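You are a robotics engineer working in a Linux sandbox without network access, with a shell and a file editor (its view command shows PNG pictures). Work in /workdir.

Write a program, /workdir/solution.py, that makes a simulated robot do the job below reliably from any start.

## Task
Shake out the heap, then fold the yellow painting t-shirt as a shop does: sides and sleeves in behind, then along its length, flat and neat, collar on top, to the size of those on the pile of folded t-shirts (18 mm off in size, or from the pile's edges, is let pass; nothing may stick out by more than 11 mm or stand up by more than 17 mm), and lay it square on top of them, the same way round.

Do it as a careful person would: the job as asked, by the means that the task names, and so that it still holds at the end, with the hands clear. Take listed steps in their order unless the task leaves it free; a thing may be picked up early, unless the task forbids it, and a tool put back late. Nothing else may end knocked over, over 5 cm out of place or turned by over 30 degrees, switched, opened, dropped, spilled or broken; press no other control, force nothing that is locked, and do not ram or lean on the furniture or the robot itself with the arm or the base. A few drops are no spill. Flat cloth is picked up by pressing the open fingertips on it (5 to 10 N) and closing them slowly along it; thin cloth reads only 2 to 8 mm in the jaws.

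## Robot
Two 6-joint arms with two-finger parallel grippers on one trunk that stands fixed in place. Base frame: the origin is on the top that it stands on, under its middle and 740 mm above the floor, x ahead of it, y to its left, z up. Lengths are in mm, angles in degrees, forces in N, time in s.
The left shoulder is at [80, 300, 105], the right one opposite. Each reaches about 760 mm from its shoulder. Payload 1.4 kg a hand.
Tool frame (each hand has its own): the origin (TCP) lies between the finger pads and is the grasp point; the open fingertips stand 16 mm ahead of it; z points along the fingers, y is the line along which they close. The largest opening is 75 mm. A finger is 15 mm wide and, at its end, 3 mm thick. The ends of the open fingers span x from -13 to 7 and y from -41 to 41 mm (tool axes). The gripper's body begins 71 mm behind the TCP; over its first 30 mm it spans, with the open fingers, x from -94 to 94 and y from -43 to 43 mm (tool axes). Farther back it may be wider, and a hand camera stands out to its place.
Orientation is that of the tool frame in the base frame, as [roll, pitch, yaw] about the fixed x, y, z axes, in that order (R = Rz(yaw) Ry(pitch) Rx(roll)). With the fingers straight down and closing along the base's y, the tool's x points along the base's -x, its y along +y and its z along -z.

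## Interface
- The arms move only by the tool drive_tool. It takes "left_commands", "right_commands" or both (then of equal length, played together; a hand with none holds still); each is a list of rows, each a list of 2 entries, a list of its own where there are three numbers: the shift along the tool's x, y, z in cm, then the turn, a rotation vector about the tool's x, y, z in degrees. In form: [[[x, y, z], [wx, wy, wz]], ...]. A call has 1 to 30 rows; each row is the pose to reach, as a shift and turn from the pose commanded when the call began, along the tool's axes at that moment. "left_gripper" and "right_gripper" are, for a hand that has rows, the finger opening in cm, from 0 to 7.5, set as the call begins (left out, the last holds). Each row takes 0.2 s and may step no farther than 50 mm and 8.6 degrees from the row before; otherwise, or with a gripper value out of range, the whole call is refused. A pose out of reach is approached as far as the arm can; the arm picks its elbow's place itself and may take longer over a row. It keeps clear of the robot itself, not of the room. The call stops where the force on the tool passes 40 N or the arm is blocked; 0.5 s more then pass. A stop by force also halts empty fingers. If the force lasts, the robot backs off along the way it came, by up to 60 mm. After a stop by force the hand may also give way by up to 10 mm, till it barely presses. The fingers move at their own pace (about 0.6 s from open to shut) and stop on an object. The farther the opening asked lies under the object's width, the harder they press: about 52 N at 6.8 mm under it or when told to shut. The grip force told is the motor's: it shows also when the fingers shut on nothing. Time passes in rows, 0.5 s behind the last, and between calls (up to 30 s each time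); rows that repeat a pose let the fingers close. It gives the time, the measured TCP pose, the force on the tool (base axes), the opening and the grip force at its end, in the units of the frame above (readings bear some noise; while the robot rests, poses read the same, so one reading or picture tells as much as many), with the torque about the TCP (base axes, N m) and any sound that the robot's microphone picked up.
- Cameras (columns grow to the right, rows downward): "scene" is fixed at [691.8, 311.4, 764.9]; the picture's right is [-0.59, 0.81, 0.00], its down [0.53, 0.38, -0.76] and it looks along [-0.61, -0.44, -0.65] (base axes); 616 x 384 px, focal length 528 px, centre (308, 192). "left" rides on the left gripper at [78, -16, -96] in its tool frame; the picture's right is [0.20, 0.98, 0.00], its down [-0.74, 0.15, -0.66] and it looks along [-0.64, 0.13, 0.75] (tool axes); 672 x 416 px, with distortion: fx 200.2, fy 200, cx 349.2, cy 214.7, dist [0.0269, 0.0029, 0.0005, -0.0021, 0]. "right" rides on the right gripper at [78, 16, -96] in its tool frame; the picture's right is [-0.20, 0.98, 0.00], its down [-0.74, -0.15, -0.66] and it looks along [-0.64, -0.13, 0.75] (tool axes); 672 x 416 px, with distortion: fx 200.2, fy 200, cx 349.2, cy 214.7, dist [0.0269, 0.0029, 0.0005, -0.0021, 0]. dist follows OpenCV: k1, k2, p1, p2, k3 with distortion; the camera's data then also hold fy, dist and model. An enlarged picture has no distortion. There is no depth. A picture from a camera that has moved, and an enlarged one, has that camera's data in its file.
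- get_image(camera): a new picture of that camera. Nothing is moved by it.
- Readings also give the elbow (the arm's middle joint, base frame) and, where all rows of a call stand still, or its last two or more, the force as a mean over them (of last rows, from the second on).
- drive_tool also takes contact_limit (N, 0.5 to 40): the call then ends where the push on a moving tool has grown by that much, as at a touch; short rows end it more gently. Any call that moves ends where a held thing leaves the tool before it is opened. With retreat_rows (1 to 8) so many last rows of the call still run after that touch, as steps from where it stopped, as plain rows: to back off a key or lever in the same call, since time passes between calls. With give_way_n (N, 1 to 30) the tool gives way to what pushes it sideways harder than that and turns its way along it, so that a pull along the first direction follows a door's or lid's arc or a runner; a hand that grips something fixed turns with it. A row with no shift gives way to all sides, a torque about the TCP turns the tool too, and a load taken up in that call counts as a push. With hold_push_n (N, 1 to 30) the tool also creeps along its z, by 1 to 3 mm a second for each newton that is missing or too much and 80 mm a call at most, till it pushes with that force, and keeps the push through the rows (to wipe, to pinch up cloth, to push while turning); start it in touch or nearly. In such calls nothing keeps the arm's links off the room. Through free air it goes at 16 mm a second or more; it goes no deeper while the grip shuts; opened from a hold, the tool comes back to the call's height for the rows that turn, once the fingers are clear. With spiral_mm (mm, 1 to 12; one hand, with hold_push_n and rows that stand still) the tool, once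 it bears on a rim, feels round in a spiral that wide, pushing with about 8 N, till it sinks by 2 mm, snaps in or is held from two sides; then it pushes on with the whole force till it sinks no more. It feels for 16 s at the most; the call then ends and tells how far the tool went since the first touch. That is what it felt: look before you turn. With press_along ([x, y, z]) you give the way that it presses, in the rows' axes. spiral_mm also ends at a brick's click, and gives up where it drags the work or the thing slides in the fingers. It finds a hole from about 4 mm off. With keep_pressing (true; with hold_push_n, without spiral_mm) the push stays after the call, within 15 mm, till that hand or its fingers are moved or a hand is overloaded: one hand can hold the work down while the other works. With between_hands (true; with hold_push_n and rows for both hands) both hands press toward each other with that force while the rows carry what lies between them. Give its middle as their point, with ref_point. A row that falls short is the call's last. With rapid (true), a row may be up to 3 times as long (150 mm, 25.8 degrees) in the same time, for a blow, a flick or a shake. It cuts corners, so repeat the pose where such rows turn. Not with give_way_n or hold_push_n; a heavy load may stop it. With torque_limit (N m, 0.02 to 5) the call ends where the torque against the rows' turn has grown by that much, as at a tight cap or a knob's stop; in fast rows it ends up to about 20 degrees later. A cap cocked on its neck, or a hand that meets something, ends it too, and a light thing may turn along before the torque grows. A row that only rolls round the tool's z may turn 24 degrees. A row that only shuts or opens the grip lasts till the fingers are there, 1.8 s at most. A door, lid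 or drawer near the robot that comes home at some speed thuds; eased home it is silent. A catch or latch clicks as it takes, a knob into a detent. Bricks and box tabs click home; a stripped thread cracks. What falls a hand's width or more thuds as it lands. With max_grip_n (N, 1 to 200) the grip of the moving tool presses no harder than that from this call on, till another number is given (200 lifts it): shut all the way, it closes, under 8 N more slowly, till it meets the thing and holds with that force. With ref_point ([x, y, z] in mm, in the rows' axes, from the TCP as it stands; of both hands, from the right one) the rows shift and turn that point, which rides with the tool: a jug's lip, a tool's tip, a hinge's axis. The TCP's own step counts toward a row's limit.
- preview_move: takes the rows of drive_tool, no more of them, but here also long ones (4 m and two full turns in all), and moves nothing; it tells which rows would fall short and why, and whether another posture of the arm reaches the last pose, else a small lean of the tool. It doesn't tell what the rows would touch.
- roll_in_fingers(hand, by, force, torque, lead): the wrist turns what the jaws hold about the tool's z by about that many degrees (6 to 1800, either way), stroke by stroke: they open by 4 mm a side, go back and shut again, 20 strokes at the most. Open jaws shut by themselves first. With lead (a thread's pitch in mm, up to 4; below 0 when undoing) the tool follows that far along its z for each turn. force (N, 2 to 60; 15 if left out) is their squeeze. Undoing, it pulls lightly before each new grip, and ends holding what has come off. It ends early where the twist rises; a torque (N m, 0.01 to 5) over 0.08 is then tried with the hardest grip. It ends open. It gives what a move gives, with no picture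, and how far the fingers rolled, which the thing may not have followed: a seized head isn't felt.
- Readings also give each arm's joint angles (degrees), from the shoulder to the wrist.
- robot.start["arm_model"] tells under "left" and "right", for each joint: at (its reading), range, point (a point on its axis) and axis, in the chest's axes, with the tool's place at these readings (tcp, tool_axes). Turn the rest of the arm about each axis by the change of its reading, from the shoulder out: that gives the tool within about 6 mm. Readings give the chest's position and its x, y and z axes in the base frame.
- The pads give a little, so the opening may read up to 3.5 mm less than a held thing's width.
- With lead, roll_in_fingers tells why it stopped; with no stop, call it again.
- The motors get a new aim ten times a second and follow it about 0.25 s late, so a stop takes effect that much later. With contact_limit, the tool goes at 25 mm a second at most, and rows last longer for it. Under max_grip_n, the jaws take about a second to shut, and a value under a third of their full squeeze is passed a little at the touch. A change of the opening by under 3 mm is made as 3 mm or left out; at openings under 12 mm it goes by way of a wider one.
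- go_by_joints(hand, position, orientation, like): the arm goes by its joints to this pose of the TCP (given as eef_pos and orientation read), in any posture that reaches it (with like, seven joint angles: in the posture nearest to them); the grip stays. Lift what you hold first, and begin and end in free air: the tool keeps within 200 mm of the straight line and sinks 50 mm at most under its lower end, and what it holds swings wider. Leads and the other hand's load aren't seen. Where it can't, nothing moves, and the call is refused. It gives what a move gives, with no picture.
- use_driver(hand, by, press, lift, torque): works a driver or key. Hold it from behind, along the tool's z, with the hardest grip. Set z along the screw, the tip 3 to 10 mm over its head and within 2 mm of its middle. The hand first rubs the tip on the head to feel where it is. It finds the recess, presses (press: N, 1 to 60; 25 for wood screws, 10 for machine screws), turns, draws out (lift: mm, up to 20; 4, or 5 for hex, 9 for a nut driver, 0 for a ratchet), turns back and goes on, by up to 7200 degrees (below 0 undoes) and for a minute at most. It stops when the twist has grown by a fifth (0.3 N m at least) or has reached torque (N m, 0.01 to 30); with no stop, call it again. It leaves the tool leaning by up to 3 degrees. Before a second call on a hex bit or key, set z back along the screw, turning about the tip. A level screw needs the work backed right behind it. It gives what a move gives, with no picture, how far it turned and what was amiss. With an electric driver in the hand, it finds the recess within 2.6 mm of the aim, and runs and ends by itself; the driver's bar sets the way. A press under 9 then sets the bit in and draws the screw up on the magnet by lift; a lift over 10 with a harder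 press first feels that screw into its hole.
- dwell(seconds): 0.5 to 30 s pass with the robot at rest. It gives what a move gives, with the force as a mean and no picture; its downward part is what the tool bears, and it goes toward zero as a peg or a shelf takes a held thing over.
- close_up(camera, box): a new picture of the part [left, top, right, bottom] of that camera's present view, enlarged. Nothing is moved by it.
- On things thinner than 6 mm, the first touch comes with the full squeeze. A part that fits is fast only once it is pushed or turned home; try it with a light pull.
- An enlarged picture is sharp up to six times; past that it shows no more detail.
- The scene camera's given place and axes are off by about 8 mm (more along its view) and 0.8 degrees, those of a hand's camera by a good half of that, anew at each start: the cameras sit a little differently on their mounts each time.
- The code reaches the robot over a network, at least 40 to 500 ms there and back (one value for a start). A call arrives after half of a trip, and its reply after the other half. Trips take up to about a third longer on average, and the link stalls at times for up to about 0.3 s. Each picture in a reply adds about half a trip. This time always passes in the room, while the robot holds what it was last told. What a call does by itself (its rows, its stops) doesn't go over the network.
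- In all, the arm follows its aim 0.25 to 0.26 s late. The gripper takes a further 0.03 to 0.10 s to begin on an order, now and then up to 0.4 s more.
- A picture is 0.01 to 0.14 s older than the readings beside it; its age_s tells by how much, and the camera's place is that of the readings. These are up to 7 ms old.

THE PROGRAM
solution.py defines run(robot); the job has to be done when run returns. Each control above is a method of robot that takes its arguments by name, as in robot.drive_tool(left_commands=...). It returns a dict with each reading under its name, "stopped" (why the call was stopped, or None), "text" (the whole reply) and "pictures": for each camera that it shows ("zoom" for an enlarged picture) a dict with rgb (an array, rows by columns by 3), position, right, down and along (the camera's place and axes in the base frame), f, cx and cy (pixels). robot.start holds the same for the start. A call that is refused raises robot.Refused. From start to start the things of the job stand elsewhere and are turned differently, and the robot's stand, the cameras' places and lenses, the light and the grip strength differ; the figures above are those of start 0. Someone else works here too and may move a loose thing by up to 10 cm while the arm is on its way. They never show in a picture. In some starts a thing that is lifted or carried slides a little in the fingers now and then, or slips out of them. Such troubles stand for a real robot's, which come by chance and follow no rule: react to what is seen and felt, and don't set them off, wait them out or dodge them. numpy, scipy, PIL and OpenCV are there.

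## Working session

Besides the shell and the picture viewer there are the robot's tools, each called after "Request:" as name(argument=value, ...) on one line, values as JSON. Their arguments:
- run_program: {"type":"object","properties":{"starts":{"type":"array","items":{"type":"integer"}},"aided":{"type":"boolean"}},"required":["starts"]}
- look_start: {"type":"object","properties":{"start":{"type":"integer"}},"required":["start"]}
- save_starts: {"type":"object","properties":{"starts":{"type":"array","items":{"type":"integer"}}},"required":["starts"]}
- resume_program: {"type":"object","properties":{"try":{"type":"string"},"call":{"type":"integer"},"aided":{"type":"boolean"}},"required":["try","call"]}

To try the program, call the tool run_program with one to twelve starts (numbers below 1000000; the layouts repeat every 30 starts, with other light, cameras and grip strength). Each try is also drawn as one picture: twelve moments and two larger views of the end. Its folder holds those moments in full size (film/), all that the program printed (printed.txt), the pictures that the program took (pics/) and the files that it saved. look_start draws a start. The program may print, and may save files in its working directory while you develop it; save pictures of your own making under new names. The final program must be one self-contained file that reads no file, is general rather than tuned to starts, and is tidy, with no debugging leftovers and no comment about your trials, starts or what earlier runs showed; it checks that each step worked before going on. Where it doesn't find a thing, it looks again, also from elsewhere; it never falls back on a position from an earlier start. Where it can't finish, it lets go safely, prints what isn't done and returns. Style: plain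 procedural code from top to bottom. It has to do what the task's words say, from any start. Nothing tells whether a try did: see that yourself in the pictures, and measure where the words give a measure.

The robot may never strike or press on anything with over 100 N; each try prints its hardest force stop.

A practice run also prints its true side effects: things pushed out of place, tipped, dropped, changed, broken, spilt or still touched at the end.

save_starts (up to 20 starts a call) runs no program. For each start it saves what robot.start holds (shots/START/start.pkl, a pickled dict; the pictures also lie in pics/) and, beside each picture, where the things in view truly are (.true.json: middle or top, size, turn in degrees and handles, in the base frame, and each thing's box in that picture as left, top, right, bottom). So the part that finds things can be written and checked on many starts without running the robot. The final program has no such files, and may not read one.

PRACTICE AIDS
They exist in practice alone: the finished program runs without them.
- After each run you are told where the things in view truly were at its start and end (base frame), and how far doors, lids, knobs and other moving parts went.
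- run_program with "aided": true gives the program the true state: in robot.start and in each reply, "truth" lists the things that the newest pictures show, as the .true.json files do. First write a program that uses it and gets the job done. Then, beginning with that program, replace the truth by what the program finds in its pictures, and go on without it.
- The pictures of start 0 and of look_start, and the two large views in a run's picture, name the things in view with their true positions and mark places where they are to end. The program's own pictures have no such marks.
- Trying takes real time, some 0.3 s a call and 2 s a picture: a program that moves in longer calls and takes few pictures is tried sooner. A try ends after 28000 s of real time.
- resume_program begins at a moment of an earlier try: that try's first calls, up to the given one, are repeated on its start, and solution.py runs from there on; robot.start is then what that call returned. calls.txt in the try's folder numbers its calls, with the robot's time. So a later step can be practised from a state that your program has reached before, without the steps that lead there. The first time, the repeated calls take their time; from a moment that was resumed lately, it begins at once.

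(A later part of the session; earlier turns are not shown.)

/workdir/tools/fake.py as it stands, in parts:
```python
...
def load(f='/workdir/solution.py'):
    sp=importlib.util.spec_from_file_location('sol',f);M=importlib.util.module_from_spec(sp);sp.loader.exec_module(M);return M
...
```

```bash
cd /workdir; cat tools/lib4.py; cat tools/dev.py; cat tools/exp010.py
```

```text
# ---------------------------------------------------------------- reading the shirt's outline

def even(edge, step=4.0):
    """The outline in even steps, anticlockwise as seen from above."""
    if np.sum(edge[:, 0] * np.roll(edge[:, 1], -1) - edge[:, 1] * np.roll(edge[:, 0], -1)) < 0:
        edge = edge[::-1]
    edge = gaussian_filter1d(edge, 1.5, axis=0, mode="wrap")
    loop = np.vstack([edge, edge[:1]])
    s = np.r_[0, np.cumsum(np.linalg.norm(np.diff(loop, axis=0), axis=1))]
    at = np.arange(0, s[-1] - step / 2, step)
    return np.c_[np.interp(at, s, loop[:, 0]), np.interp(at, s, loop[:, 1])]


def corner_indices(edge, span=9, least=32):
    before, after = edge - np.roll(edge, span, 0), np.roll(edge, -span, 0) - edge
    bend = (heading(after.T) - heading(before.T) + 180) % 360 - 180
    return np.flatnonzero((bend > least) & (bend >= maximum_filter1d(bend, 13, mode="wrap")))


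def find_hem(mask, allowed):
    """The straight end with two square corners and parallel sides: (misfit, corner, corner), the shirt to the left."""
    edge = even(outline(mask))
    n, best = len(edge), (np.inf, None, None)
    corners = corner_indices(edge)
    for i in corners:
        for j in corners:
            width, steps = np.linalg.norm(edge[j] - edge[i]), (j - i) % n
            if not 230 < width < 385 or steps * 4 > 1.35 * width or not allowed(edge[i], edge[j]):
                continue
            along = (edge[j] - edge[i]) / width
            inward = np.array([-along[1], along[0]])
            bow = np.sqrt(np.mean(((edge[(i + np.arange(steps)) % n] - edge[i]) @ inward) ** 2))
            cost, slopes = (bow / 14) ** 2 + (max(340 - width, 0) / 60) ** 2, []
            for k, sign in ((i, -1), (j, 1)):
                side = edge[(k + sign * np.arange(5, 42)) % n] - edge[k]
                d = unit(side[-8:].mean(0) - side[:8].mean(0))
                slopes.append(np.degrees(np.arctan2(d @ along, d @ inward)))
                cost += (np.std(side @ [-d[1], d[0]]) / 6) ** 2
            cost += (np.mean(slopes) / 18) ** 2 + ((slopes[1] - slopes[0]) / 25) ** 2
            if cost < best[0]:
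                best = (cost, edge[i], edge[j])
    return best


def mask_points(mask):
    return from_cell(np.argwhere(mask)[:, ::-1])


def paint_area(rgb, mask):
    """How much of the blue and green paint on the shirt's front is in view, in square millimetres."""
    inner = cv2.erode(mask.astype(np.uint8), disc(8)) > 0
    r, g, b = np.moveaxis(rgb + 3.0, -1, 0)
    return np.sum(inner & (g / r > np.median((g / r)[mask]) + 0.16)) * CELL ** 2


def shirt_frame(mask, a, b):
    """The middle of the hem, the axes across and along the body, and the body's half width."""
    edge, origin = even(outline(mask)), (a + b) / 2
    axes = np.array([way(heading(a - b)), way(heading(b - a) + 90)])
    for _ in range(3):
        u, v = axes @ (edge - origin).T
        sides = [(s * u > 60) & (v > 45) & (v < 230) for s in (1, -1)]
        if min(side.sum() for side in sides) < 15:
            return None
        lines = np.array([np.polyfit(v[side], u[side], 1) for side in sides])
        slope, offset = lines.mean(0)
        origin = origin + offset * axes[0] + np.median(v[(np.abs(u - offset) < 80) & (v < 120)]) * axes[1]
        along = unit(axes[1] + slope * axes[0])
        axes = np.array([way(heading(along) + 90), along])
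    return origin, axes, np.polyval(lines[0] - lines[1], 140) / 2


STEREO = {"left": np.array([6., -7, 82, 82, 60, 98]), "right": np.array([-12., -12, 88, 82, 54, 89])}
PILE = {"left": np.array([-76., -11, 87, 82, 65, 104]), "right": np.array([36., 26, 54, 82, 40, 112])}


def zoom_on(h, box, z=15):
    pic = photo(h)
    x, y = np.meshgrid(box[:2], box[2:])
    u, v = project(pic, np.c_[x.ravel(), y.ravel(), [z] * 4])
    rect = [int(max(u.min(), 0)), int(max(v.min(), 0)), int(min(u.max(), 672)), int(min(v.max(), 416))]
    return pic, correct(h, prepare(h, S["robot"].close_up(camera=h, box=rect)["pictures"]["zoom"]), False)


def stereo(name, box=(50, 580, -190, 110), where=STEREO, z=15):
    assert swing_to(where, grip=75, hold=1, tag="stereo")
    pics, zooms = zip(*[zoom_on(h, box, z) for h in HANDS])
    keep("st_" + name, (zooms, box, z, pics))
    log("STEREO", S["n"], name)
    tr()
    return merge(pics, z)


def resume(source):
    for line in open("/workdir/runs/%s_start%d/log.txt" % (source, start_no())):
        if line.startswith("offsets"):
            S["offsets"][line.split()[1]] = np.radians(np.array(line.split("[")[1].strip("]\n").split(), float))
            log(line.strip())
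    log("wall", time.strftime("%X"))


def far_pairs(mask):
    c = cv2.approxPolyDP(cv2.convexHull(outline(mask).astype(np.float32)), 10, True)[:, 0].astype(float)
    held = list(S["held"].values())
    out = []
    for i in range(len(c)):
        for j in range(i):
            span, depth = np.linalg.norm(c[i] - c[j]), 0
            if len(held) == 2:
                n = way(heading(held[0] - held[1]) + 90)
                depth = max(abs((c[k] - held[0]) @ n) for k in (i, j))
            if span > 260 and (len(held) < 2 or depth > 60):
                out.append((span + 1.5 * depth, c[i], c[j]))
    return [(a, b) for _, a, b in sorted(out, key=lambda t: -t[0])][:6]


def gap_to_held(p):
    return min([np.linalg.norm(p - q) for q in S["held"].values()] + [999])


def one_handed(mask, tries):
    points = mask_points(mask)
    edge = outline(mask)
    score = np.linalg.norm(edge - points.mean(0), axis=1) - 1000 * np.array([gap_to_held(p) < 80 for p in edge])
    for k in np.argsort(-score)[::5]:
        p, jaw = grip_at(mask, edge[k], 24 + 12 * (tries % 4))
        for h in (HANDS if p[1] > -40 else HANDS[::-1]):
            if can_pinch(h, p, hand_yaw(h, p, jaw)) is not None:
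                stand_aside(HANDS[h == "left"])
                if pinch({h: (p, ori(hand_yaw(h, p, jaw)))}, width=46):
                    hang_out(h)
                    return True
                let_go([h])
                return False
    return False


def sleeves_of(mask, frame):
    origin, axes, half = frame
    u, v = axes @ (mask_points(mask) - origin).T
    return [np.sum((s * u > half + 12) & (v > 200)) * CELL ** 2 for s in (1, -1)]


def flatten():
    last, repeats, misses = "heap", 0, 0
    S["held"] = {}
    for cycle in range(9):
        rgb, mask = overview(last)
        area = mask.sum() * CELL ** 2 / 180000
        grips = None
        if last == "hem" and area > 0.6:
            cost, a, b = find_hem(mask, lambda a, b: max(gap_to_held(a), gap_to_held(b)) < 80)
            frame = shirt_frame(mask, a, b) if a is not None else None
            paint = paint_area(rgb, mask)
            log("hem", round(cost, 1), "paint", paint, frame and (frame[0].round(), round(heading(frame[1][1])), round(frame[2]), sleeves_of(mask, frame)))
            if frame and paint > 150 and P["turn"]:
                grips, lay = two_grips(mask, a, b), "aside"
            elif frame and frame[2] > 165 and min(sleeves_of(mask, frame)) > 900 and area > 0.74:
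                return mask, frame
            elif frame and repeats < 2:
                grips, lay = two_grips(mask, a, b), "in"
        elif last == "aside":
            grips, lay = two_grips(mask, S["held"]["right"] + [-14, 14], S["held"]["left"] + [14, 14]), "in"
        if not grips and area > 0.4:
            cost, a, b = find_hem(mask, lambda a, b: max(gap_to_held(a), gap_to_held(b)) > 120 and (last == "hem" or min(gap_to_held(a), gap_to_held(b)) > 60))
            log("other hem", round(cost, 1), a, b)
            if cost < 4 and not (last == "hem" and area > 0.72):
                grips, lay = either_way(mask, a, b), "in"
        if not grips:
            grips, lay = next(filter(None, (either_way(mask, a, b) for a, b in far_pairs(mask))), None), "out"
        if grips:
            repeats = repeats + 1 if lay == "in" and last == "hem" else 0
            last = {"in": "hem"}.get(lay, lay) if spread_out(grips, lay) else "one"
        else:
            misses += not one_handed(mask, misses)
            last = "one"
    return None, None


def flip(h, p, jaw, shift, lean):
    """Pinches the cloth's edge at p and turns it over in an arc that ends shift farther on."""
    yaw = hand_yaw(h, p + shift / 2, jaw)
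    if not pinch({h: (p, ori(yaw))}, width=P["small"]):
        let_go([h])
        return False
    back, radius = -unit(shift), np.linalg.norm(shift) / 2
    end = easy_lean(h, np.r_[p + shift, 14], yaw, lean * back)
    arc = [{h: (np.r_[p + shift * (1 - np.cos(a)) / 2, 14 * a / np.pi + P["arc"] * radius * np.sin(a)], between((p, ori(yaw)), (p, end), a / np.pi)[1])} for a in np.linspace(0, np.pi, 9)[1:]]
    move(*arc, step=25, swing=7, tag="arc")
    still([h], 1, grip=P["small"], tag="open")
    move({h: (np.r_[p + shift - 22 * back, 24], end)}, {h: (np.r_[p + shift - 35 * back, 90], end)}, step=35, tag="off")
    return True


def fold_side(h, mask, frame, parts):
    origin, axes, half = frame
    s = 1 if h == "left" else -1
    edge = even(outline(mask), 2)
    u, v = axes @ (edge - origin).T
    stand_aside(HANDS[h == "left"])
    for part in parts:
        for at in ([P["vs"], P["vs"] - 15, P["vs"] - 30] if part == "sleeve" else P["vh"] + np.arange(0, 100, 10)):
            near = np.flatnonzero((np.abs(v - at) < 3) & (s * u > 0))
            out = (s * u[near]).max() - P["bite"]
            p = origin + s * out * axes[0] + at * axes[1]
            if can_pinch(h, p, hand_yaw(h, p, heading(axes[0]))) is not None:
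                break
        log("flip", h, part, p.round(), round(out), at)
        flip(h, p, heading(axes[0]), -s * 2 * (out - 108) * axes[0], P["lean"])


def strip_frame(mask):
    points = mask_points(mask)
    (cx, cy), (w, l), angle = cv2.minAreaRect(points.astype(np.float32))
    angle = ((angle if w > l else angle + 90) + 90) % 180 - 90
    axes = np.array([way(angle + 90), way(angle)])
    u, v = axes @ (points - [cx, cy]).T
    widths = [(round(u[np.abs(v - v.min() - k) < 4].max()), round(u[np.abs(v - v.min() - k) < 4].min())) for k in np.arange(20, np.ptp(v), 40)]
    log("strip", round(cx), round(cy), round(angle), "len", round(np.ptp(v)), widths)
    return np.array([cx, cy]) + v.min() * axes[1], axes, np.ptp(v)


def shift_in(origin, axes):
    p = origin + 22 * axes[1]
    stand_aside("left")
    yaw = hand_yaw("right", p, heading(axes[1]))
    pinch({"right": (p, ori(yaw))})
    end = np.array([86, p[1]])
    move({"right": (np.r_[p - 10 * axes[1], 14], ori(yaw))}, {"right": (np.r_[end + [8, 0], 14], ori(yaw))}, {"right": (np.r_[end, 4], ori(yaw))}, step=20, tag="shift")
    let_go(["right"])


def fold_length(mask):
    origin, axes, length = strip_frame(mask)
    u, v = axes @ (outline(mask) - origin).T
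    grips = {}
    for h, s in zip(HANDS, (1, -1)):
        at = v[np.abs(u - s * 82) < 6].max() - P["top"]
        p = origin + s * 82 * axes[0] + at * axes[1]
        grips[h] = p - max(p[0] - 532, 0) * axes[1]
    yaw = heading(axes[1])
    pinch({h: (p, ori(yaw)) for h, p in grips.items()}, z=2, width=P["small"])
    mid = (grips["left"] + grips["right"]) / 2
    held = (mid - origin) @ axes[1]
    log("held at", held, "length", length)

    def pair(x, z, lean):
        return {h: (np.r_[x, mid[1] + s * 80, z], leaning(0, (lean, 0))) for h, s in zip(HANDS, (1, -1))}
    top = held - 245
    end = 545 - top
    lean = P["tilt"]
    move(pair(mid[0] + 5, 60, 15), pair(545, top - 15, 45), step=30, tag="raise")
    move(*[pair(545 - top * np.sin(a), 18 + (top - 33) * np.cos(a) * 0.95 + max(lean - 45, 0) * a / 1.57, 45 + (lean - 45) * a / 1.57) for a in (0.4, 0.8, 1.1, 1.35, 1.57)], step=30, tag="over")
    still(HANDS, 1, grip=P["small"], tag="open")
    move(pair(end - 35, 30 + max(lean - 45, 0), lean), pair(end - 45, 130, lean), step=35, tag="off")


def transfer(mask):
    origin, axes, length = strip_frame(mask)
    if abs(heading(axes[1])) > 45:
        axes = np.array([way(heading(axes[1]) % 180), way(heading(axes[1]) % 180 - 90)])
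    points = mask_points(mask)
    u, v = axes @ points.T
    centre = axes.T @ [(u.max() + u.min()) / 2, (v.max() + v.min()) / 2]
    length = np.ptp(v)
    p = centre + (length / 2 - 32) * axes[1]
    p[0] = min(p[0], 525)
    reach = (p - centre) @ axes[1]
    red = S["red"]
    goal, d = np.array(red["centre"][:2]), way(red["yaw"] - 90)
    stand_aside("right")
    jaw = P["jaw"]
    yaw = hand_yaw("left", p, heading(axes[1]) + jaw)
    pinch({"left": (p, ori(yaw))}, z=6, width=50)
    yaw2 = yaw + heading(d) - heading(axes[1])
    hang = reach + length / 2
    near = goal - (length / 2 - 15) * d
    move({"left": (np.r_[p - 20 * axes[1], 90], ori(yaw))}, {"left": (np.r_[p - 140 * axes[1], hang + 30], ori(yaw))}, {"left": (np.r_[(p - 140 * axes[1] + near) / 2 + [30, 0], hang + 85], ori(yaw))}, {"left": (np.r_[near, hang + 75], ori(yaw2))}, step=35, hold=3, tag="carry")
    S["robot"].get_image(camera="scene")
    move(*[{"left": (np.r_[near + (hang - 15) * a * d, 52 + (hang - 10) * b], ori(yaw2))} for a, b in ((0.05, 0.95), (0.3, 0.7), (0.65, 0.35), (0.9, 0.1), (1, 0))], step=25, tag="place")
    let_go(["left"], width=50)


def zooms(name):
    for h in HANDS:
        keep("zoom" + name, correct(h, prepare(h, S["robot"].close_up(camera=h, box=[130, 0, 610, 297])["pictures"]["zoom"]), False))


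def run(robot):
    begin(robot)
    v = start_no()
    P.update(quick=v % 2, turn=v % 4 == 0, inset=[18, 24][v // 2 % 2], small=[24, 34][v % 2], bite=[4, 12, 20][v % 3], lean=[25, 50][v // 6 % 2], arc=0.8,
             vs=[320, 350][v // 3 % 2], vh=[35, 80][v // 2 % 2], top=[15, 35][v // 3 % 2], tilt=[45, 75][v // 2 % 2], jaw=[0, 90][v % 2], order=v // 4 % 3)
    log(P)
    set_up_cameras()
    S["red"] = truth(robot.start, "red")
    mask, frame = flatten()
    if mask is None:
        return
    if P["order"] == 2:
        shift_in(*frame[:2])
        rgb, mask = overview("shifted")
        cost, a, b = find_hem(mask, lambda a, b: max(a[0], b[0]) < 200)
        frame = shirt_frame(mask, a, b)
    for h in HANDS:
        fold_side(h, mask, frame, ["hem", "sleeve"] if P["order"] == 1 else ["sleeve", "hem"])
        rgb, after = overview("side")
    zooms("sides")
    origin, axes, length = strip_frame(after)
    if P["order"] != 2:
        shift_in(origin, axes)
        rgb, after = overview("shifted")
    fold_length(after)
    rgb, after = overview("length")
    zooms("length")
    S["red"] = truth(None, "red") or S["red"]
    transfer(after)
    swing_to({"left": np.array([0., 0, 65, 70, 90, 0])}, hold=1, grip=75)
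    keep("pile", [photo("left")])
    log(truth())
```

```bash
cd /workdir; cat tools/exp.py; echo ------; sed -n '/^def run/,$p' tools/exp013.py
```

```text
FOLD = 96


def turn_over(h, p, jaw, shift, width=34, lean=25, arc=0.75):
    yaw = hand_yaw(h, p + shift / 2, jaw)
    if not pinch({h: (p, ori(yaw))}, width=width):
        let_go([h])
        return False
    back, radius = -unit(shift), np.linalg.norm(shift) / 2
    end = easy_lean(h, np.r_[p + shift, 16], yaw, lean * back)
    path = [{h: (np.r_[p + shift * (1 - np.cos(a)) / 2, 16 * a / np.pi + arc * radius * np.sin(a)], between((p, ori(yaw)), (p, end), a / np.pi)[1])} for a in np.linspace(0, np.pi, 9)[1:]]
    move(*path, step=25, swing=7, tag="arc")
    still([h], 1, grip=24, tag="open")
    move({h: (np.r_[p + shift - 30 * back, 20], end)}, {h: (np.r_[p + shift - 45 * back, 90], end)}, step=35, tag="off")
    return True


def side_flip(h, mask, frame, low, high, least):
    origin, axes, half = frame
    s = 1 if h == "left" else -1
    edge = even(outline(mask), 2)
    u, v = axes @ (edge - origin).T
    score = np.where((v > low) & (v < high) & (edge[:, 0] < 532), s * u - (0.3 * v if low < 100 else -0.15 * (v - 330)), -999)
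    k = np.argmax(score)
    out, at = s * u[k] - 3, v[k] + (14 if low < 100 else -6)
    log("flip", h, round(out), round(at))
    if out < least:
        return
    stand_aside(HANDS[h == "left"])
    for bite in (0, 8):
        p = origin + s * (out - bite) * axes[0] + at * axes[1]
        end = 2 * FOLD - (out - bite - 17) + 6
        if turn_over(h, p, heading(axes[0]), -s * (out - bite - end) * axes[0]):
            break


def strip_frame(mask):
    points = mask_points(mask)
    (cx, cy), (w, l), angle = cv2.minAreaRect(points.astype(np.float32))
    angle = (angle + 45) % 90 - 45
    axes = np.array([way(angle + 90), way(angle)])
    u, v = axes @ (points - [cx, cy]).T
    widths = [(round(u[np.abs(v - v.min() - k) < 4].max()), round(u[np.abs(v - v.min() - k) < 4].min())) for k in np.arange(20, np.ptp(v), 40)]
    log("strip", round(cx), round(cy), round(angle), "len", round(np.ptp(v)), widths)
    return np.array([cx, cy]) + v.min() * axes[1], axes, np.ptp(v)


def splayed(centre, z, lean=0, angle=0, half=80):
    return {h: (np.r_[centre + s * half * way(90 + angle), z], leaning(angle - 90 * s, lean * way(angle) - 26 * s * way(90 + angle))) for h, s in zip(HANDS, (1, -1))}


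def hold_end(mask, origin, axes, far):
    u, v = axes @ (outline(mask) - origin).T
    grips, angle = {}, heading(axes[1])
    for h, s in zip(HANDS, (1, -1)):
        near = v[np.abs(u - s * 80) < 8]
        at = near.max() - 8 if far else near.min() + 5
        grips[h] = (origin + s * 80 * axes[0] + at * axes[1], splayed(origin, 0, 0, angle)[h][1])
    got = pinch(grips, z=2, width=34)
    return got, (grips["left"][0] + grips["right"][0]) / 2


def slide(centre, angle, goal, goal_angle, half=80, z=3):
    """Presses both hands on the cloth and slides it over the table."""
    def pair(c, a, height):
        return {h: (np.r_[c + s * half * way(90 + a), height], ori(a)) for h, s in zip(HANDS, (1, -1))}
    swing_to(pair(centre, angle, 75), grip=24, hold=1, tag="over")
    move(*[pair(centre, angle, z + k) for k in (32, 12, 5, 0)], rows=4, tag="press")
    move(pair(goal, goal_angle, z), step=18, hold=1, tag="slide")
    move(pair(goal, goal_angle, z + 15), pair(goal, goal_angle, 80), rows=2, tag="off")


def collar_over(mask):
    origin, axes, length = strip_frame(mask)
    got, mid = hold_end(mask, origin, axes, True)
    if len(got) < 2:
        let_go(HANDS)
        return False
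    angle, y = heading(axes[1]), mid[1]
    held = (mid - origin) @ axes[1] - 12
    top = 222
    reach = 585

    def at(x, z, lean):
        return splayed(mid + (x - mid[0]) * axes[1], z, lean, angle)
    move(at(mid[0] + 3, 40, 8), at(reach - 15, 130, 20), at(reach, top, 28), step=28, hold=1, tag="raise")
    keep("raised", [photo(h) for h in HANDS])
    tr()
    hem = np.mean(np.array(truth()["own_corners"])[:2, 0]) - 8
    end = hem - 22 + 25
    fold = end + top
    log("hem", hem, "held", held)
    move(at(fold - 15, top, 28), at(fold - 0.35 * top, 0.8 * top, 28), at(fold - 0.7 * top, 0.45 * top, 28), at(end + 15, 55, 28), at(end, 28, 28), step=28, tag="over")
    still(HANDS, 1, grip=24, tag="open")
    move(at(end - 28, 30, 25), at(end - 32, 100, 15), step=35, tag="off")
    return True


def packet_frame(mask):
    origin, axes, length = strip_frame(mask)
    u, v = axes @ (outline(mask) - origin).T
    middle = np.abs(v - length / 2) < 30
    return origin + length / 2 * axes[1], axes, length, u[middle].max(), u[middle].min()


def pile_pictures(name):
    goal = S["red"]["centre"]
    stereo(name, (goal[0] - 160, goal[0] + 160, goal[1] - 150, goal[1] + 150), PILE, 65)
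    log(truth())


def drag_on(mask):
    centre, axes, length, left, right = packet_frame(mask)
    red = S["red"]
    goal, angle = np.array(red["centre"][:2]), red["yaw"] - 90
    start = heading(axes[1])
    out = left - 17

    def at(c, a, z, lean=15):
        return {"left": (np.r_[c + out * way(a + 90), z], leaning(a, -lean * way(a + 90)))}
    swing_to({"right": STEREO["right"] + [-15, 0, 0, 0, 0, 0]}, tag="aside")
    pinch({"left": (centre + out * axes[0], at(centre, start, 0)["left"][1])}, z=5, width=50)
    side = way(angle + 90)
    move(at(centre + 5 * axes[0], start, 45), at(goal - 300 * side, angle, 85), at(goal - 170 * side, angle, 105), step=25, tag="drag")
    swing_to({"right": PILE["right"] - [20, 0, 0, 0, 0, 0]}, hold=1)
    keep("hang", photo("right"))
    tr()
    move(at(goal - 60 * side, angle, 95), at(goal - 15 * side, angle, 75), at(goal, angle, 55), step=22, hold=1, tag="drag")
    still(["left"], 1, grip=44, tag="open")
    move(at(goal + 6 * side, angle, 90), at(goal + 10 * side, angle, 150), step=30, tag="off")


def carry_on(mask):
    centre, axes, length, left, right = packet_frame(mask)
    red = S["red"]
    goal, angle = np.array(red["centre"][:2]), red["yaw"] - 90
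    start = heading(axes[1])
    centre = centre + (left + right) / 2 * axes[0]
    half = (left - right) / 2 - 15

    def at(c, a, z, wide, lean=15):
        return {h: (np.r_[c + s * wide * way(a + 90), z], leaning(a, -s * (lean if s < 0 else 15) * way(a + 90))) for h, s in zip(HANDS, (1, -1))}
    pinch({h: (p[:2], R) for h, (p, R) in at(centre, start, 0, half).items()}, z=5, width=50, draw={"left": -15 * axes[0], "right": 15 * axes[0]})
    half -= 17
    side = way(angle + 90)
    move(at(centre, start, 60, half, 20), at(centre, start, 135, half, 30), step=25, hold=1, tag="lift")
    keep("hang", S["robot"].get_image(camera="scene")["pictures"]["scene"])
    keep("hang", photo("left"))
    tr()
    move(at(goal - 150 * side, angle, 135, half, 45), at(goal, angle, 130, half, 55), at(goal, angle, 60, half, 55), step=25, hold=1, tag="carry")
    still(HANDS, 1, grip={"left": 44, "right": 30}, tag="open")
    move(at(goal, angle, 75, half + 30, 55), at(goal, angle, 150, half + 50, 55), step=30, tag="off")


def run(robot):
    begin(robot)
    resume("010")
    v = start_no()
    import json
    S["red"] = [t for c in ("scene", "left") for t in json.load(open("/workdir/shots/%d/pics/000_%s.true.json" % (v, c)))["things"] if "red" in t["name"]][0]
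    rgb, mask = merge([photo(h) for h in HANDS], 15)
    carry_on(mask)
    pile_pictures("pile")
    log("wall", time.strftime("%X"))
------
def run(robot):
    begin(robot)
    resume("010")
    v = start_no()
    import json
    S["red"] = [t for c in ("scene", "left") for t in json.load(open("/workdir/shots/%d/pics/000_%s.true.json" % (v, c)))["things"] if "red" in t["name"]][0]
    rgb, mask = overview("flat")
    cost, a, b = find_hem(mask, lambda a, b: max(a[0], b[0]) < 230)
    frame = shirt_frame(mask, a, b)
    for h in HANDS:
        side_flip(h, mask, frame, 280, 430, 150)
    rgb, mask = stereo("sleeves")
    for h in HANDS:
        side_flip(h, mask, frame, 0, 90, 125)
    rgb, mask = stereo("sides")
    origin, axes, length = strip_frame(mask)
    slide(origin + 190 * axes[1], heading(axes[1]), np.array([45 + 190, 0]), 0)
    rgb, mask = stereo("slid")
    collar_over(mask)
    rgb, mask = stereo("length")
    strip_frame(mask)
    log("wall", time.strftime("%X"))
```

```bash
cd /workdir; ls runs; ls runs/015_start14 runs/015_start14/film; cat runs/015_start14/log.txt | cut -c1-260; cat tools/last.sh; cat tools/sv.py; cat tools/st.py
```

```text
002_start1
004_start20
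005_start17
005_start20
006_start11
006_start17
006_start18
006_start20
007_start0
007_start1
007_start11
007_start17
007_start2
007_start20
007_start3
007_start5
008_start10
008_start11
008_start13
008_start17
008_start18
008_start20
009_start0
009_start1
009_start10
009_start11
009_start2
009_start3
009_start4
009_start5
009_start6
009_start7
009_start8
009_start9
010_start12
010_start13
010_start14
010_start15
010_start16
010_start17
010_start18
010_start19
010_start20
010_start21
010_start22
010_start23
011_start14
012_start19
013_start14
014_start14
015_start14
runs/015_start14:
01_hang.pkl
02_hang.pkl
03_st_pile.pkl
calls.txt
film
film.png
log.txt
pics
printed.txt
solution.py

runs/015_start14/film:
00_170s.png
01_170s.png
02_178s.png
03_178s.png
04_178s.png
05_178s.png
06_189s.png
07_189s.png
08_189s.png
09_189s.png
10_189s.png
11_189s.png
offsets left [ 0.4 -0.2  0.7  1.6 -0.1 -0.3]
offsets right [-0.7  2.5 -2.   4.3  0.2  0.2]
wall 11:34:02
strip 372 -40 0 len 228 [(98, -116), (108, -116), (114, -116), (118, -116), (120, -116), (118, -110)]
over t=172.7/5 | l [371  65  97] e[ 1  2 -2]/0 tilt16 F[-4  2 -1] o50.0 g0 | r [ 372 -143   97] e[ 0 -2 -1]/0 tilt14 F[ 0 -1  0] o50.0 g0 c161 
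press t=174.1/13 | l [371  68  23] e[ 1 -1 -4]/1 tilt16 F[-1  1  5] o49.9 g0 | r [ 372 -144   22] e[ 0 -2 -2]/0 tilt14 F[-2 -1  1] o50.0 g0 c163 
shut t=175.8/37 | l [371  52  25] e[ 1  1 -5]/1 tilt16 F[-1  2  4] o7.9 g11 | r [ 371 -130   22] e[ 1 -1 -3]/1 tilt15 F[-1 -1  3] o5.0 g53 c135 
lift t=177.8/58 | l [372  50 153] e[ 0  0 -2]/1 tilt16 F[-2  2 -2] o7.6 g9 | r [ 372 -133  149] e[0 1 0]/1 tilt28 F[-4  0 -3] o5.0 g53 c139 
   T [[302, 40, 121], [284, -120, 93], [363, -36, 85], [361, -15, 86]] [266, -28, 83] 0.26 169.0
carry t=183.1/119 | l [330 504  77] e[ 1  0 -1]/0 tilt16 F[-2 -2  0] o7.6 g10 | r [341 318  74] e[ 0 -1 -6]/0 tilt58 F[-6 -8  0] o4.9 g53 c110 
open t=184.1/130 | l [330 504  77] e[ 1  0 -1]/0 tilt16 F[-2 -1  0] o43.6 g0 | r [341 317  70] e[ 0  0 -1]/0 tilt58 F[ 0 -1 -2] o29.9 g0 c111 
off t=185.5/143 | l [325 551 165] e[0 0 0]/0 tilt15 F[ 2  2 -1] o43.6 g0 | r [345 267 159] e[-1  0  0]/1 tilt57 F[-2 -1 -1] o29.9 g0 c147 
stereo t=188.5/147 | l [233 547 293] e[ 0 -1  1]/0 tilt33 F[0 1 2] o74.5 g0 | r [316  76 309] e[ 0  0 -2]/0 tilt52 F[3 2 2] o74.5 g0 c263 
STEREO 3 pile
   T [[259, 490, 57], [265, 310, 49], [337, 417, 50], [328, 437, 49]] [233, 406, 43] 0.29 85.0
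{'name': 'yellow painting t-shirt', 'centre': [348.0, 423.0, 55.0], 'corners': [[446.0, 305.0, 52.0], [434.0, 548.0, 59.0], [239.0, 524.0, 64.0], [283.0, 286.0, 38.0]], 'top_z': 85.0, 'own_corners': [[259.0, 490.0, 57.0], [265.0, 310.0, 49.0], [337.0, 417.0, 5
wall 11:36:35
cd /workdir; d=$(ls -d runs/* | tail -1); cat $d/log.txt | grep -vE "^(aside|stereo|overview|off|offsets|open) " | cut -c1-${1:-200} | tail -${2:-32}; python tools/sv.py $d/*st_*.pkl
python - $d <<'F'
import sys,glob,pickle,cv2,numpy as np
a=cv2.imread('view/a.png');ims=[]
for f in sorted(glob.glob(sys.argv[1]+'/*hang*.pkl')): ims.append(pickle.load(open(f,'rb'))['rgb'][:330,60:620,::-1])
for f in sorted(glob.glob(sys.argv[1]+'/*st_pile*.pkl'))[-1:]: ims+=[cv2.resize(z['rgb'][...,::-1],(int(330*z['rgb'].shape[1]/z['rgb'].shape[0]),330)) for z in pickle.load(open(f,'rb'))[0]]
if ims:
    b=np.hstack(ims);W=max(a.shape[1],b.shape[1]);cv2.imwrite('view/a.png',np.vstack([np.pad(r,((0,0),(0,W-r.shape[1]),(0,0))) for r in (a,b)]))
F
"""sv.py pkl... : stereo pictures (raw left zoom, plan, heights)"""
import sys,os;sys.path.insert(0,'/workdir/tools')
from st import *
out=[]
H=int(os.environ.get('H',330))
for f in sys.argv[1:]:
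    (a,b),box,z0,pics=pickle.load(open(f,'rb'))
    lo=40 if z0>40 else 0
    z,s,col=sweep(a,b,box[1],box[3],box[3]-box[2],box[1]-box[0],zs=np.arange(lo-10,lo+80,1.5))
    im=paint(z,s,col,lo,lo+60);w=im.shape[1]//2
    x,y=np.meshgrid(box[1]-1.5*np.arange(im.shape[0]),box[3]-1.5*np.arange(w),indexing='ij')
    u,v=M.project(a if z0<40 else b,np.stack([x,y,0*x+z0],-1));im[:,:w]=cv2.remap((a if z0<40 else b)['rgb'],u,v,cv2.INTER_CUBIC)[...,::-1]
    im=cv2.resize(im,(int(im.shape[1]*H/im.shape[0]),H));t=f.split('runs/')[-1][:-4].replace('_start','/')
    cv2.putText(im,t,(2,H-4),0,.4,(0,0,0),3);cv2.putText(im,t,(2,H-4),0,.4,(255,255,255),1);out.append(im)
rows=[[]]
for im in out:
    if sum(i.shape[1] for i in rows[-1])+im.shape[1]>int(os.environ.get('W',1600)): rows.append([])
    rows[-1].append(im)
rows=[np.hstack(r) for r in rows];W=max(r.shape[1] for r in rows)
cv2.imwrite('/workdir/view/a.png',np.vstack([np.pad(r,((0,0),(0,W-r.shape[1]),(0,0))) for r in rows]))
"""height map by plane sweep from two pictures"""
import sys,pickle,numpy as np,cv2
sys.path.insert(0,'/workdir/tools')
import fake
M=fake.load()
def stack(p,x,y,zs):
    g=cv2.GaussianBlur(np.log(p['rgb'].astype(np.float32).sum(2)+20),(0,0),.6);out=[];cols=[]
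    for z in zs:
        u,v=M.project(p,np.stack([x,y,0*x+z],-1));m=cv2.remap(g,u,v,cv2.INTER_LINEAR)
        m=m-cv2.GaussianBlur(m,(0,0),2.5);out.append(m/np.sqrt(cv2.GaussianBlur(m*m,(0,0),3)+1e-5));cols.append(cv2.remap(p['rgb'],u,v,cv2.INTER_LINEAR))
    return np.array(out),np.array(cols)
def score(A,B,win): return np.array([cv2.GaussianBlur(m,(0,0),win) for m in A*B])
def sweep(a,b,x0,y0,w,h,c=1.5,zs=np.arange(-10,80,1.5),win=4):
    x,y=np.meshgrid(x0-c*np.arange(int(h/c)),y0-c*np.arange(int(w/c)),indexing='ij')
    A,cols=stack(a,x,y,zs);B,_=stack(b,x,y,zs);yel=M.is_yellow(cols[np.argmin(abs(zs-zs[0]-22))].astype(float))
    base=(b['position']-a['position'])[:2];ax=int(abs(base[0])>abs(base[1]))
    ds=np.arange(-9,10);sc=np.array([score(A,np.roll(B,d,1+ax),7).max(0) for d in ds])
    sel=yel&(np.arange(x.shape[0])[:,None]%6==0)&(np.arange(x.shape[1])%6==0)
    d,wt=ds[sc.argmax(0)][sel],np.maximum(sc.max(0)[sel]-.25,0)**2
    G=lambda x,y:np.stack([x*0+1,(x-x0+h/2)/200,(y-y0+w/2)/200],-1)
    k=np.array([np.median(d[wt>np.median(wt)]),0,0])
    for s in (4,3,2,1,1,.7,.7):
        ww=wt/(1+((G(x[sel],y[sel])@k-d)/s)**2)**2;g=G(x[sel],y[sel]);k=np.linalg.solve(g.T@(g*ww[:,None])+1e-6*np.eye(3),g.T@(ww*d))
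    off=c*G(x,y)@k
    B,_=stack(b,x+off*(ax==0),y+off*(ax==1),zs);sc=score(A,B,win);sc=sc+.6*score(A,B,2.2*win);k=sc.argmax(0)
    return zs[k],sc.max(0)/1.6,np.take_along_axis(cols,k[None,...,None],0)[0]
def paint(z,s,col,lo=0,hi=60):
    im=cv2.applyColorMap(np.uint8(np.clip((z-lo)/(hi-lo),0,1)*255),cv2.COLORMAP_TURBO);im[~M.is_yellow(col.astype(float))]=128;im[s<.22]=60
    bar=cv2.applyColorMap(np.uint8(np.tile(np.linspace(0,255,im.shape[1]),(8,1))),cv2.COLORMAP_TURBO);bar[:,np.int32(np.arange(0,hi-lo,10)/(hi-lo)*im.shape[1])]=255;im[:8]=bar
    return np.hstack([col[...,::-1],im])
if __name__=='__main__':
    out=[]
    for fa,fb in zip(sys.argv[1::2],sys.argv[2::2]):
        a,b=[pickle.load(open(f,'rb')) for f in (fa,fb)]
        z,s,col=sweep(a,b,590,130,350,490);out.append(paint(z,s,col));print(np.median(s[M.is_yellow(col.astype(float))]))
    cv2.imwrite('/workdir/view/a.png',cv2.resize(np.hstack(out),None,fx=1.2,fy=1.2))
```

View /workdir/view/a.png

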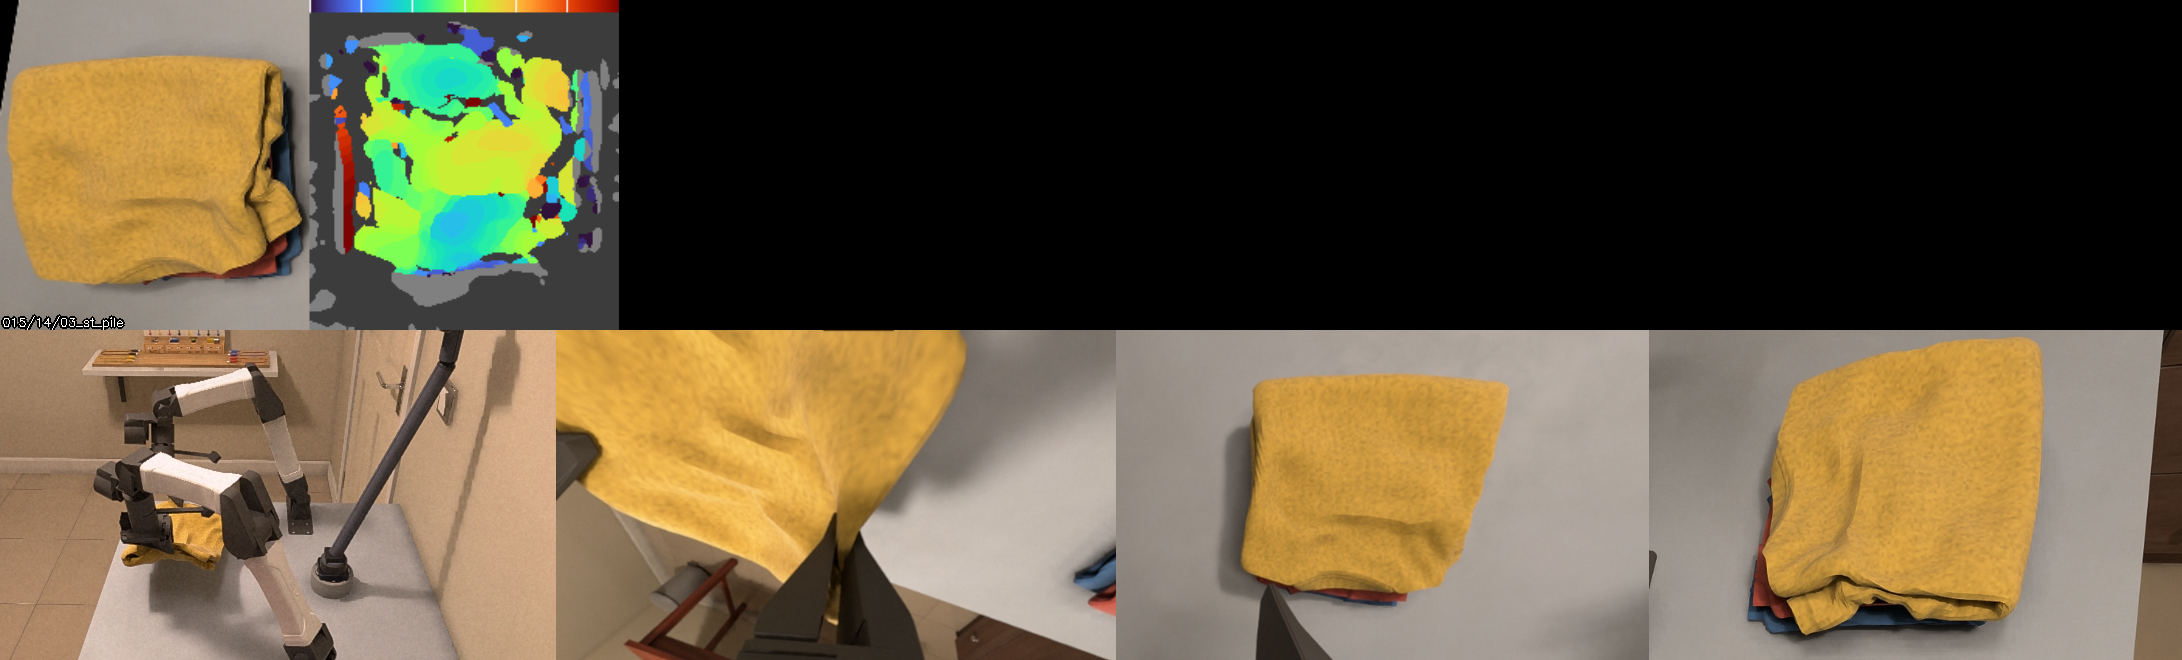

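```bash
cd /workdir; tail -3 runs/015_start14/log.txt | head -2 | cut -c1-1500; cat runs/015_start14/printed.txt | tail -20; python -c "
import json;print(json.dumps(json.load(open('shots/14/pics/000_left.true.json')),indent=0)[:2500].replace('\n',' '))"; cat runs/013_start14/log.txt | grep -vE "^(aside|stereo|overview|off|offsets|open) " | cut -c1-200; python tools/sv.py runs/013_start14/*st_*.pkl
```

```text
   T [[259, 490, 57], [265, 310, 49], [337, 417, 50], [328, 437, 49]] [233, 406, 43] 0.29 85.0
{'name': 'yellow painting t-shirt', 'centre': [348.0, 423.0, 55.0], 'corners': [[446.0, 305.0, 52.0], [434.0, 548.0, 59.0], [239.0, 524.0, 64.0], [283.0, 286.0, 38.0]], 'top_z': 85.0, 'own_corners': [[259.0, 490.0, 57.0], [265.0, 310.0, 49.0], [337.0, 417.0, 50.0], [328.0, 437.0, 49.0]], 'lies_open': 0.29, 'neck': [233.0, 406.0, 43.0]}
{ "time_s": 0.0, "things": [ { "name": "yellow painting t-shirt", "centre": [ 245.0, 61.0, 35.0 ], "corners": [ [ 330.0, 23.0, 10.0 ], [ 313.0, 170.0, 4.0 ], [ 145.0, 90.0, 6.0 ], [ 179.0, -37.0, 10.0 ] ], "top_z": 128.0, "own_corners": [ [ 250.0, 142.0, 2.0 ], [ 268.0, 66.0, 1.0 ], [ 147.0, 44.0, 1.0 ], [ 318.0, 122.0, 3.0 ] ], "lies_open": 0.17, "neck": [ 192.0, -30.0, 2.0 ] }, { "name": "folded red t-shirt", "centre": [ 336.0, 415.0, 31.0 ], "size": [ 215.0, 244.0, 21.0 ], "yaw": 93.0, "tilt": 0, "foot_top_z": [ 21.0, 41.0 ], "box": [ 368, -22, 732, 206 ] }, { "name": "folded blue t-shirt", "centre": [ 325.0, 409.0, 10.0 ], "size": [ 215.0, 244.0, 21.0 ], "yaw": 91.0, "tilt": 0, "foot_top_z": [ -2.0, 22.0 ], "box": [ 359, 0, 391, 173 ] } ] }
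wall 11:14:51
VIEW 1 flat area 0.88
   T [[141, 122, 3], [139, -204, 11], [504, -285, 6], [511, 188, 17]] [570, -75, -43] 0.89 33.0
flip left 238 365
over t=88.7/6 | l [501 182  91] e[1 4 0]/0 tilt8 F[-4  2 -1] o34.4 g0 c493 
press t=90.1/10 | l [502 184  18] e[ 1  1 -2]/1 tilt1 F[ 7 -1  8] o34.4 g0 c493 
shut t=91.7/18 | l [502 182  18] e[ 1  2 -3]/1 tilt2 F[ 2 -1  6] o2.3 g53 c493 
arc t=95.3/34 | l [492 -74  29] e[2 0 1]/1 tilt29 F[ 7 -6  1] o2.3 g53 c300 
flip right 227 348
over t=102.3/51 | r [ 482 -278   90] e[ 3 -2  2]/0 tilt4 F[-6 -1 -3] o34.4 g0 c510 
press t=103.8/55 | r [ 484 -279   18] e[ 2 -1 -3]/1 tilt3 F[6 0 9] o34.4 g0 c511 
shut t=105.0/60 | r [ 483 -277   18] e[ 2 -3 -3]/1 tilt2 F[4 1 8] o2.7 g53 c511 
arc t=108.4/77 | r [480 -36  34] e[ 1  0 -3]/1 tilt25 F[-1 -1  1] o2.5 g53 c353 
STEREO 2 sleeves
   T [[163, 122, 3], [138, -164, 23], [495, -31, 23], [502, -92, 17]] [574, -73, -38] 0.59 32.0
flip left 152 49
over t=117.5/99 | l [187 101  93] e[ 0 -1 -2]/1 tilt2 F[-1  0  1] o34.6 g0 c320 
press t=118.9/103 | l [186  99  19] e[ 1  1 -4]/1 tilt2 F[ 0  1 11] o34.4 g0 c322 
shut t=120.1/108 | l [187  95  19] e[ 1  5 -4]/1 tilt2 F[ 1 -1 11] o2.5 g53 c320 
arc t=122.2/117 | l [186   4  32] e[ 0  0 -1]/1 tilt22 F[0 6 0] o2.5 g53 c185 
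flip right 125 19
over t=129.6/129 | r [ 156 -178   94] e[ 1  1 -3]/1 tilt2 F[0 1 0] o33.7 g0 c398 
press t=131.0/133 | r [ 156 -176   19] e[ 1 -1 -4]/1 tilt2 F[ 0 -2  8] o33.5 g0 c398 
shut t=132.0/139 | r [ 155 -175   20] e[ 2 -2 -4]/1 tilt2 F[0 0 4] o2.0 g53 c398 
arc t=133.4/149 | r [ 156 -134   34] e[ 1 -1 -3]/1 tilt24 F[ 0 -3  0] o2.0 g53 c277 
STEREO 3 sides
   T [[155, 8, 22], [134, -140, 19], [489, -31, 23], [499, -92, 16]] [574, -73, -38] 0.57 30.0
strip 347 -64 0 len 434 [(102, -110), (106, -112), (110, -114), (116, -118), (118, -116), (116, -110), (112, -108), (108, -106), (104, -104), (102, -102), (94, -104)]
over t=140.9/170 | l [319  15  93] e[ 1  1 -2]/1 tilt1 F[ 3 -2  1] o24.1 g0 | r [ 320 -144   92] e[ 0 -1 -1]/1 tilt2 F[-2 -2 -2] o23.6 g0 c58 
press t=142.3/174 | l [319  15  22] e[ 1  1 -3]/1 tilt1 F[0 0 2] o24.1 g0 | r [ 319 -143   21] e[ 1 -1 -2]/1 tilt2 F[ 0 -1  1] o23.6 g0 c57 
slide t=143.6/182 | l [294  33  21] e[-59  47  -2]/2 tilt2 F[ 6 -4  5] o24.1 g0 | r [ 301 -130   20] e[-66  50  -1]/1 tilt3 F[3 1 3] o23.6 g1 c64 
      right hand out of reach, approached as far as the arm can: row 2 (row 2: the arm would meet the other arm; short by 11.0 mm and 0.0 degrees)
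      right hand out of reach, approached as far as the arm can: row 1 (row 1: the arm would meet the other arm; short by 14.0 mm and 0.0 degrees)
STEREO 4 slid
   T [[117, 30, 21], [101, -119, 19], [443, 0, 22], [455, -61, 13]] [559, -36, 2] 0.59 27.0
strip 326 -34 1 len 459 [(97, -119), (102, -120), (110, -120), (119, -119), (123, -121), (116, -116), (112, -110), (107, -109), (103, -105), (101, -102), (96, -98)]
over t=150.7/205 | l [517  57  91] e[ 2 -2  0]/1 tilt28 F[-4  0 -3] o34.6 g0 | r [ 533 -121   94] e[-1  2 -3]/1 tilt25 F[-5  0 -1] o33.7 g0 c78 
press t=152.1/212 | l [520  56  20] e[ 0 -1 -5]/0 tilt26 F[ 5 -2 10] o34.6 g0 | r [ 531 -119   21] e[ 1  0 -5]/1 tilt26 F[ 4  2 10] o33.7 g0 c72 
shut t=153.1/221 | l [517  54  20] e[ 3  1 -5]/1 tilt27 F[2 0 8] o1.8 g53 | r [ 530 -117   20] e[ 2 -2 -5]/1 tilt26 F[-2 -2  6] o3.4 g53 c71 
raise t=155.7/245 | l [574  55 230] e[1 2 3]/1 tilt44 F[ 7 -3  3] o1.8 g53 | r [ 577 -120  234] e[2 1 1]/1 tilt40 F[4 0 2] o3.2 g53 c72 
   T [[302, 30, 22], [284, -118, 19], [543, -11, 124], [580, -58, 141]] [618, -51, 209] 0.43 232.0
hem 285.0 held 417.2843922878397
over t=159.5/279 | l [280  52  42] e[ 0  0 -1]/1 tilt37 F[ 0 -1  2] o1.8 g53 | r [ 281 -119   43] e[ 1 -2 -2]/0 tilt41 F[2 1 2] o3.2 g53 c66 
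STEREO 6 length
   T [[297, 32, 15], [274, -112, 12], [363, -41, 5], [361, -20, 5]] [266, -46, 5] 0.3 39.0
strip 372 -40 0 len 228 [(98, -118), (108, -116), (112, -116), (118, -116), (118, -116), (116, -108)]
wall 11:20:11
```

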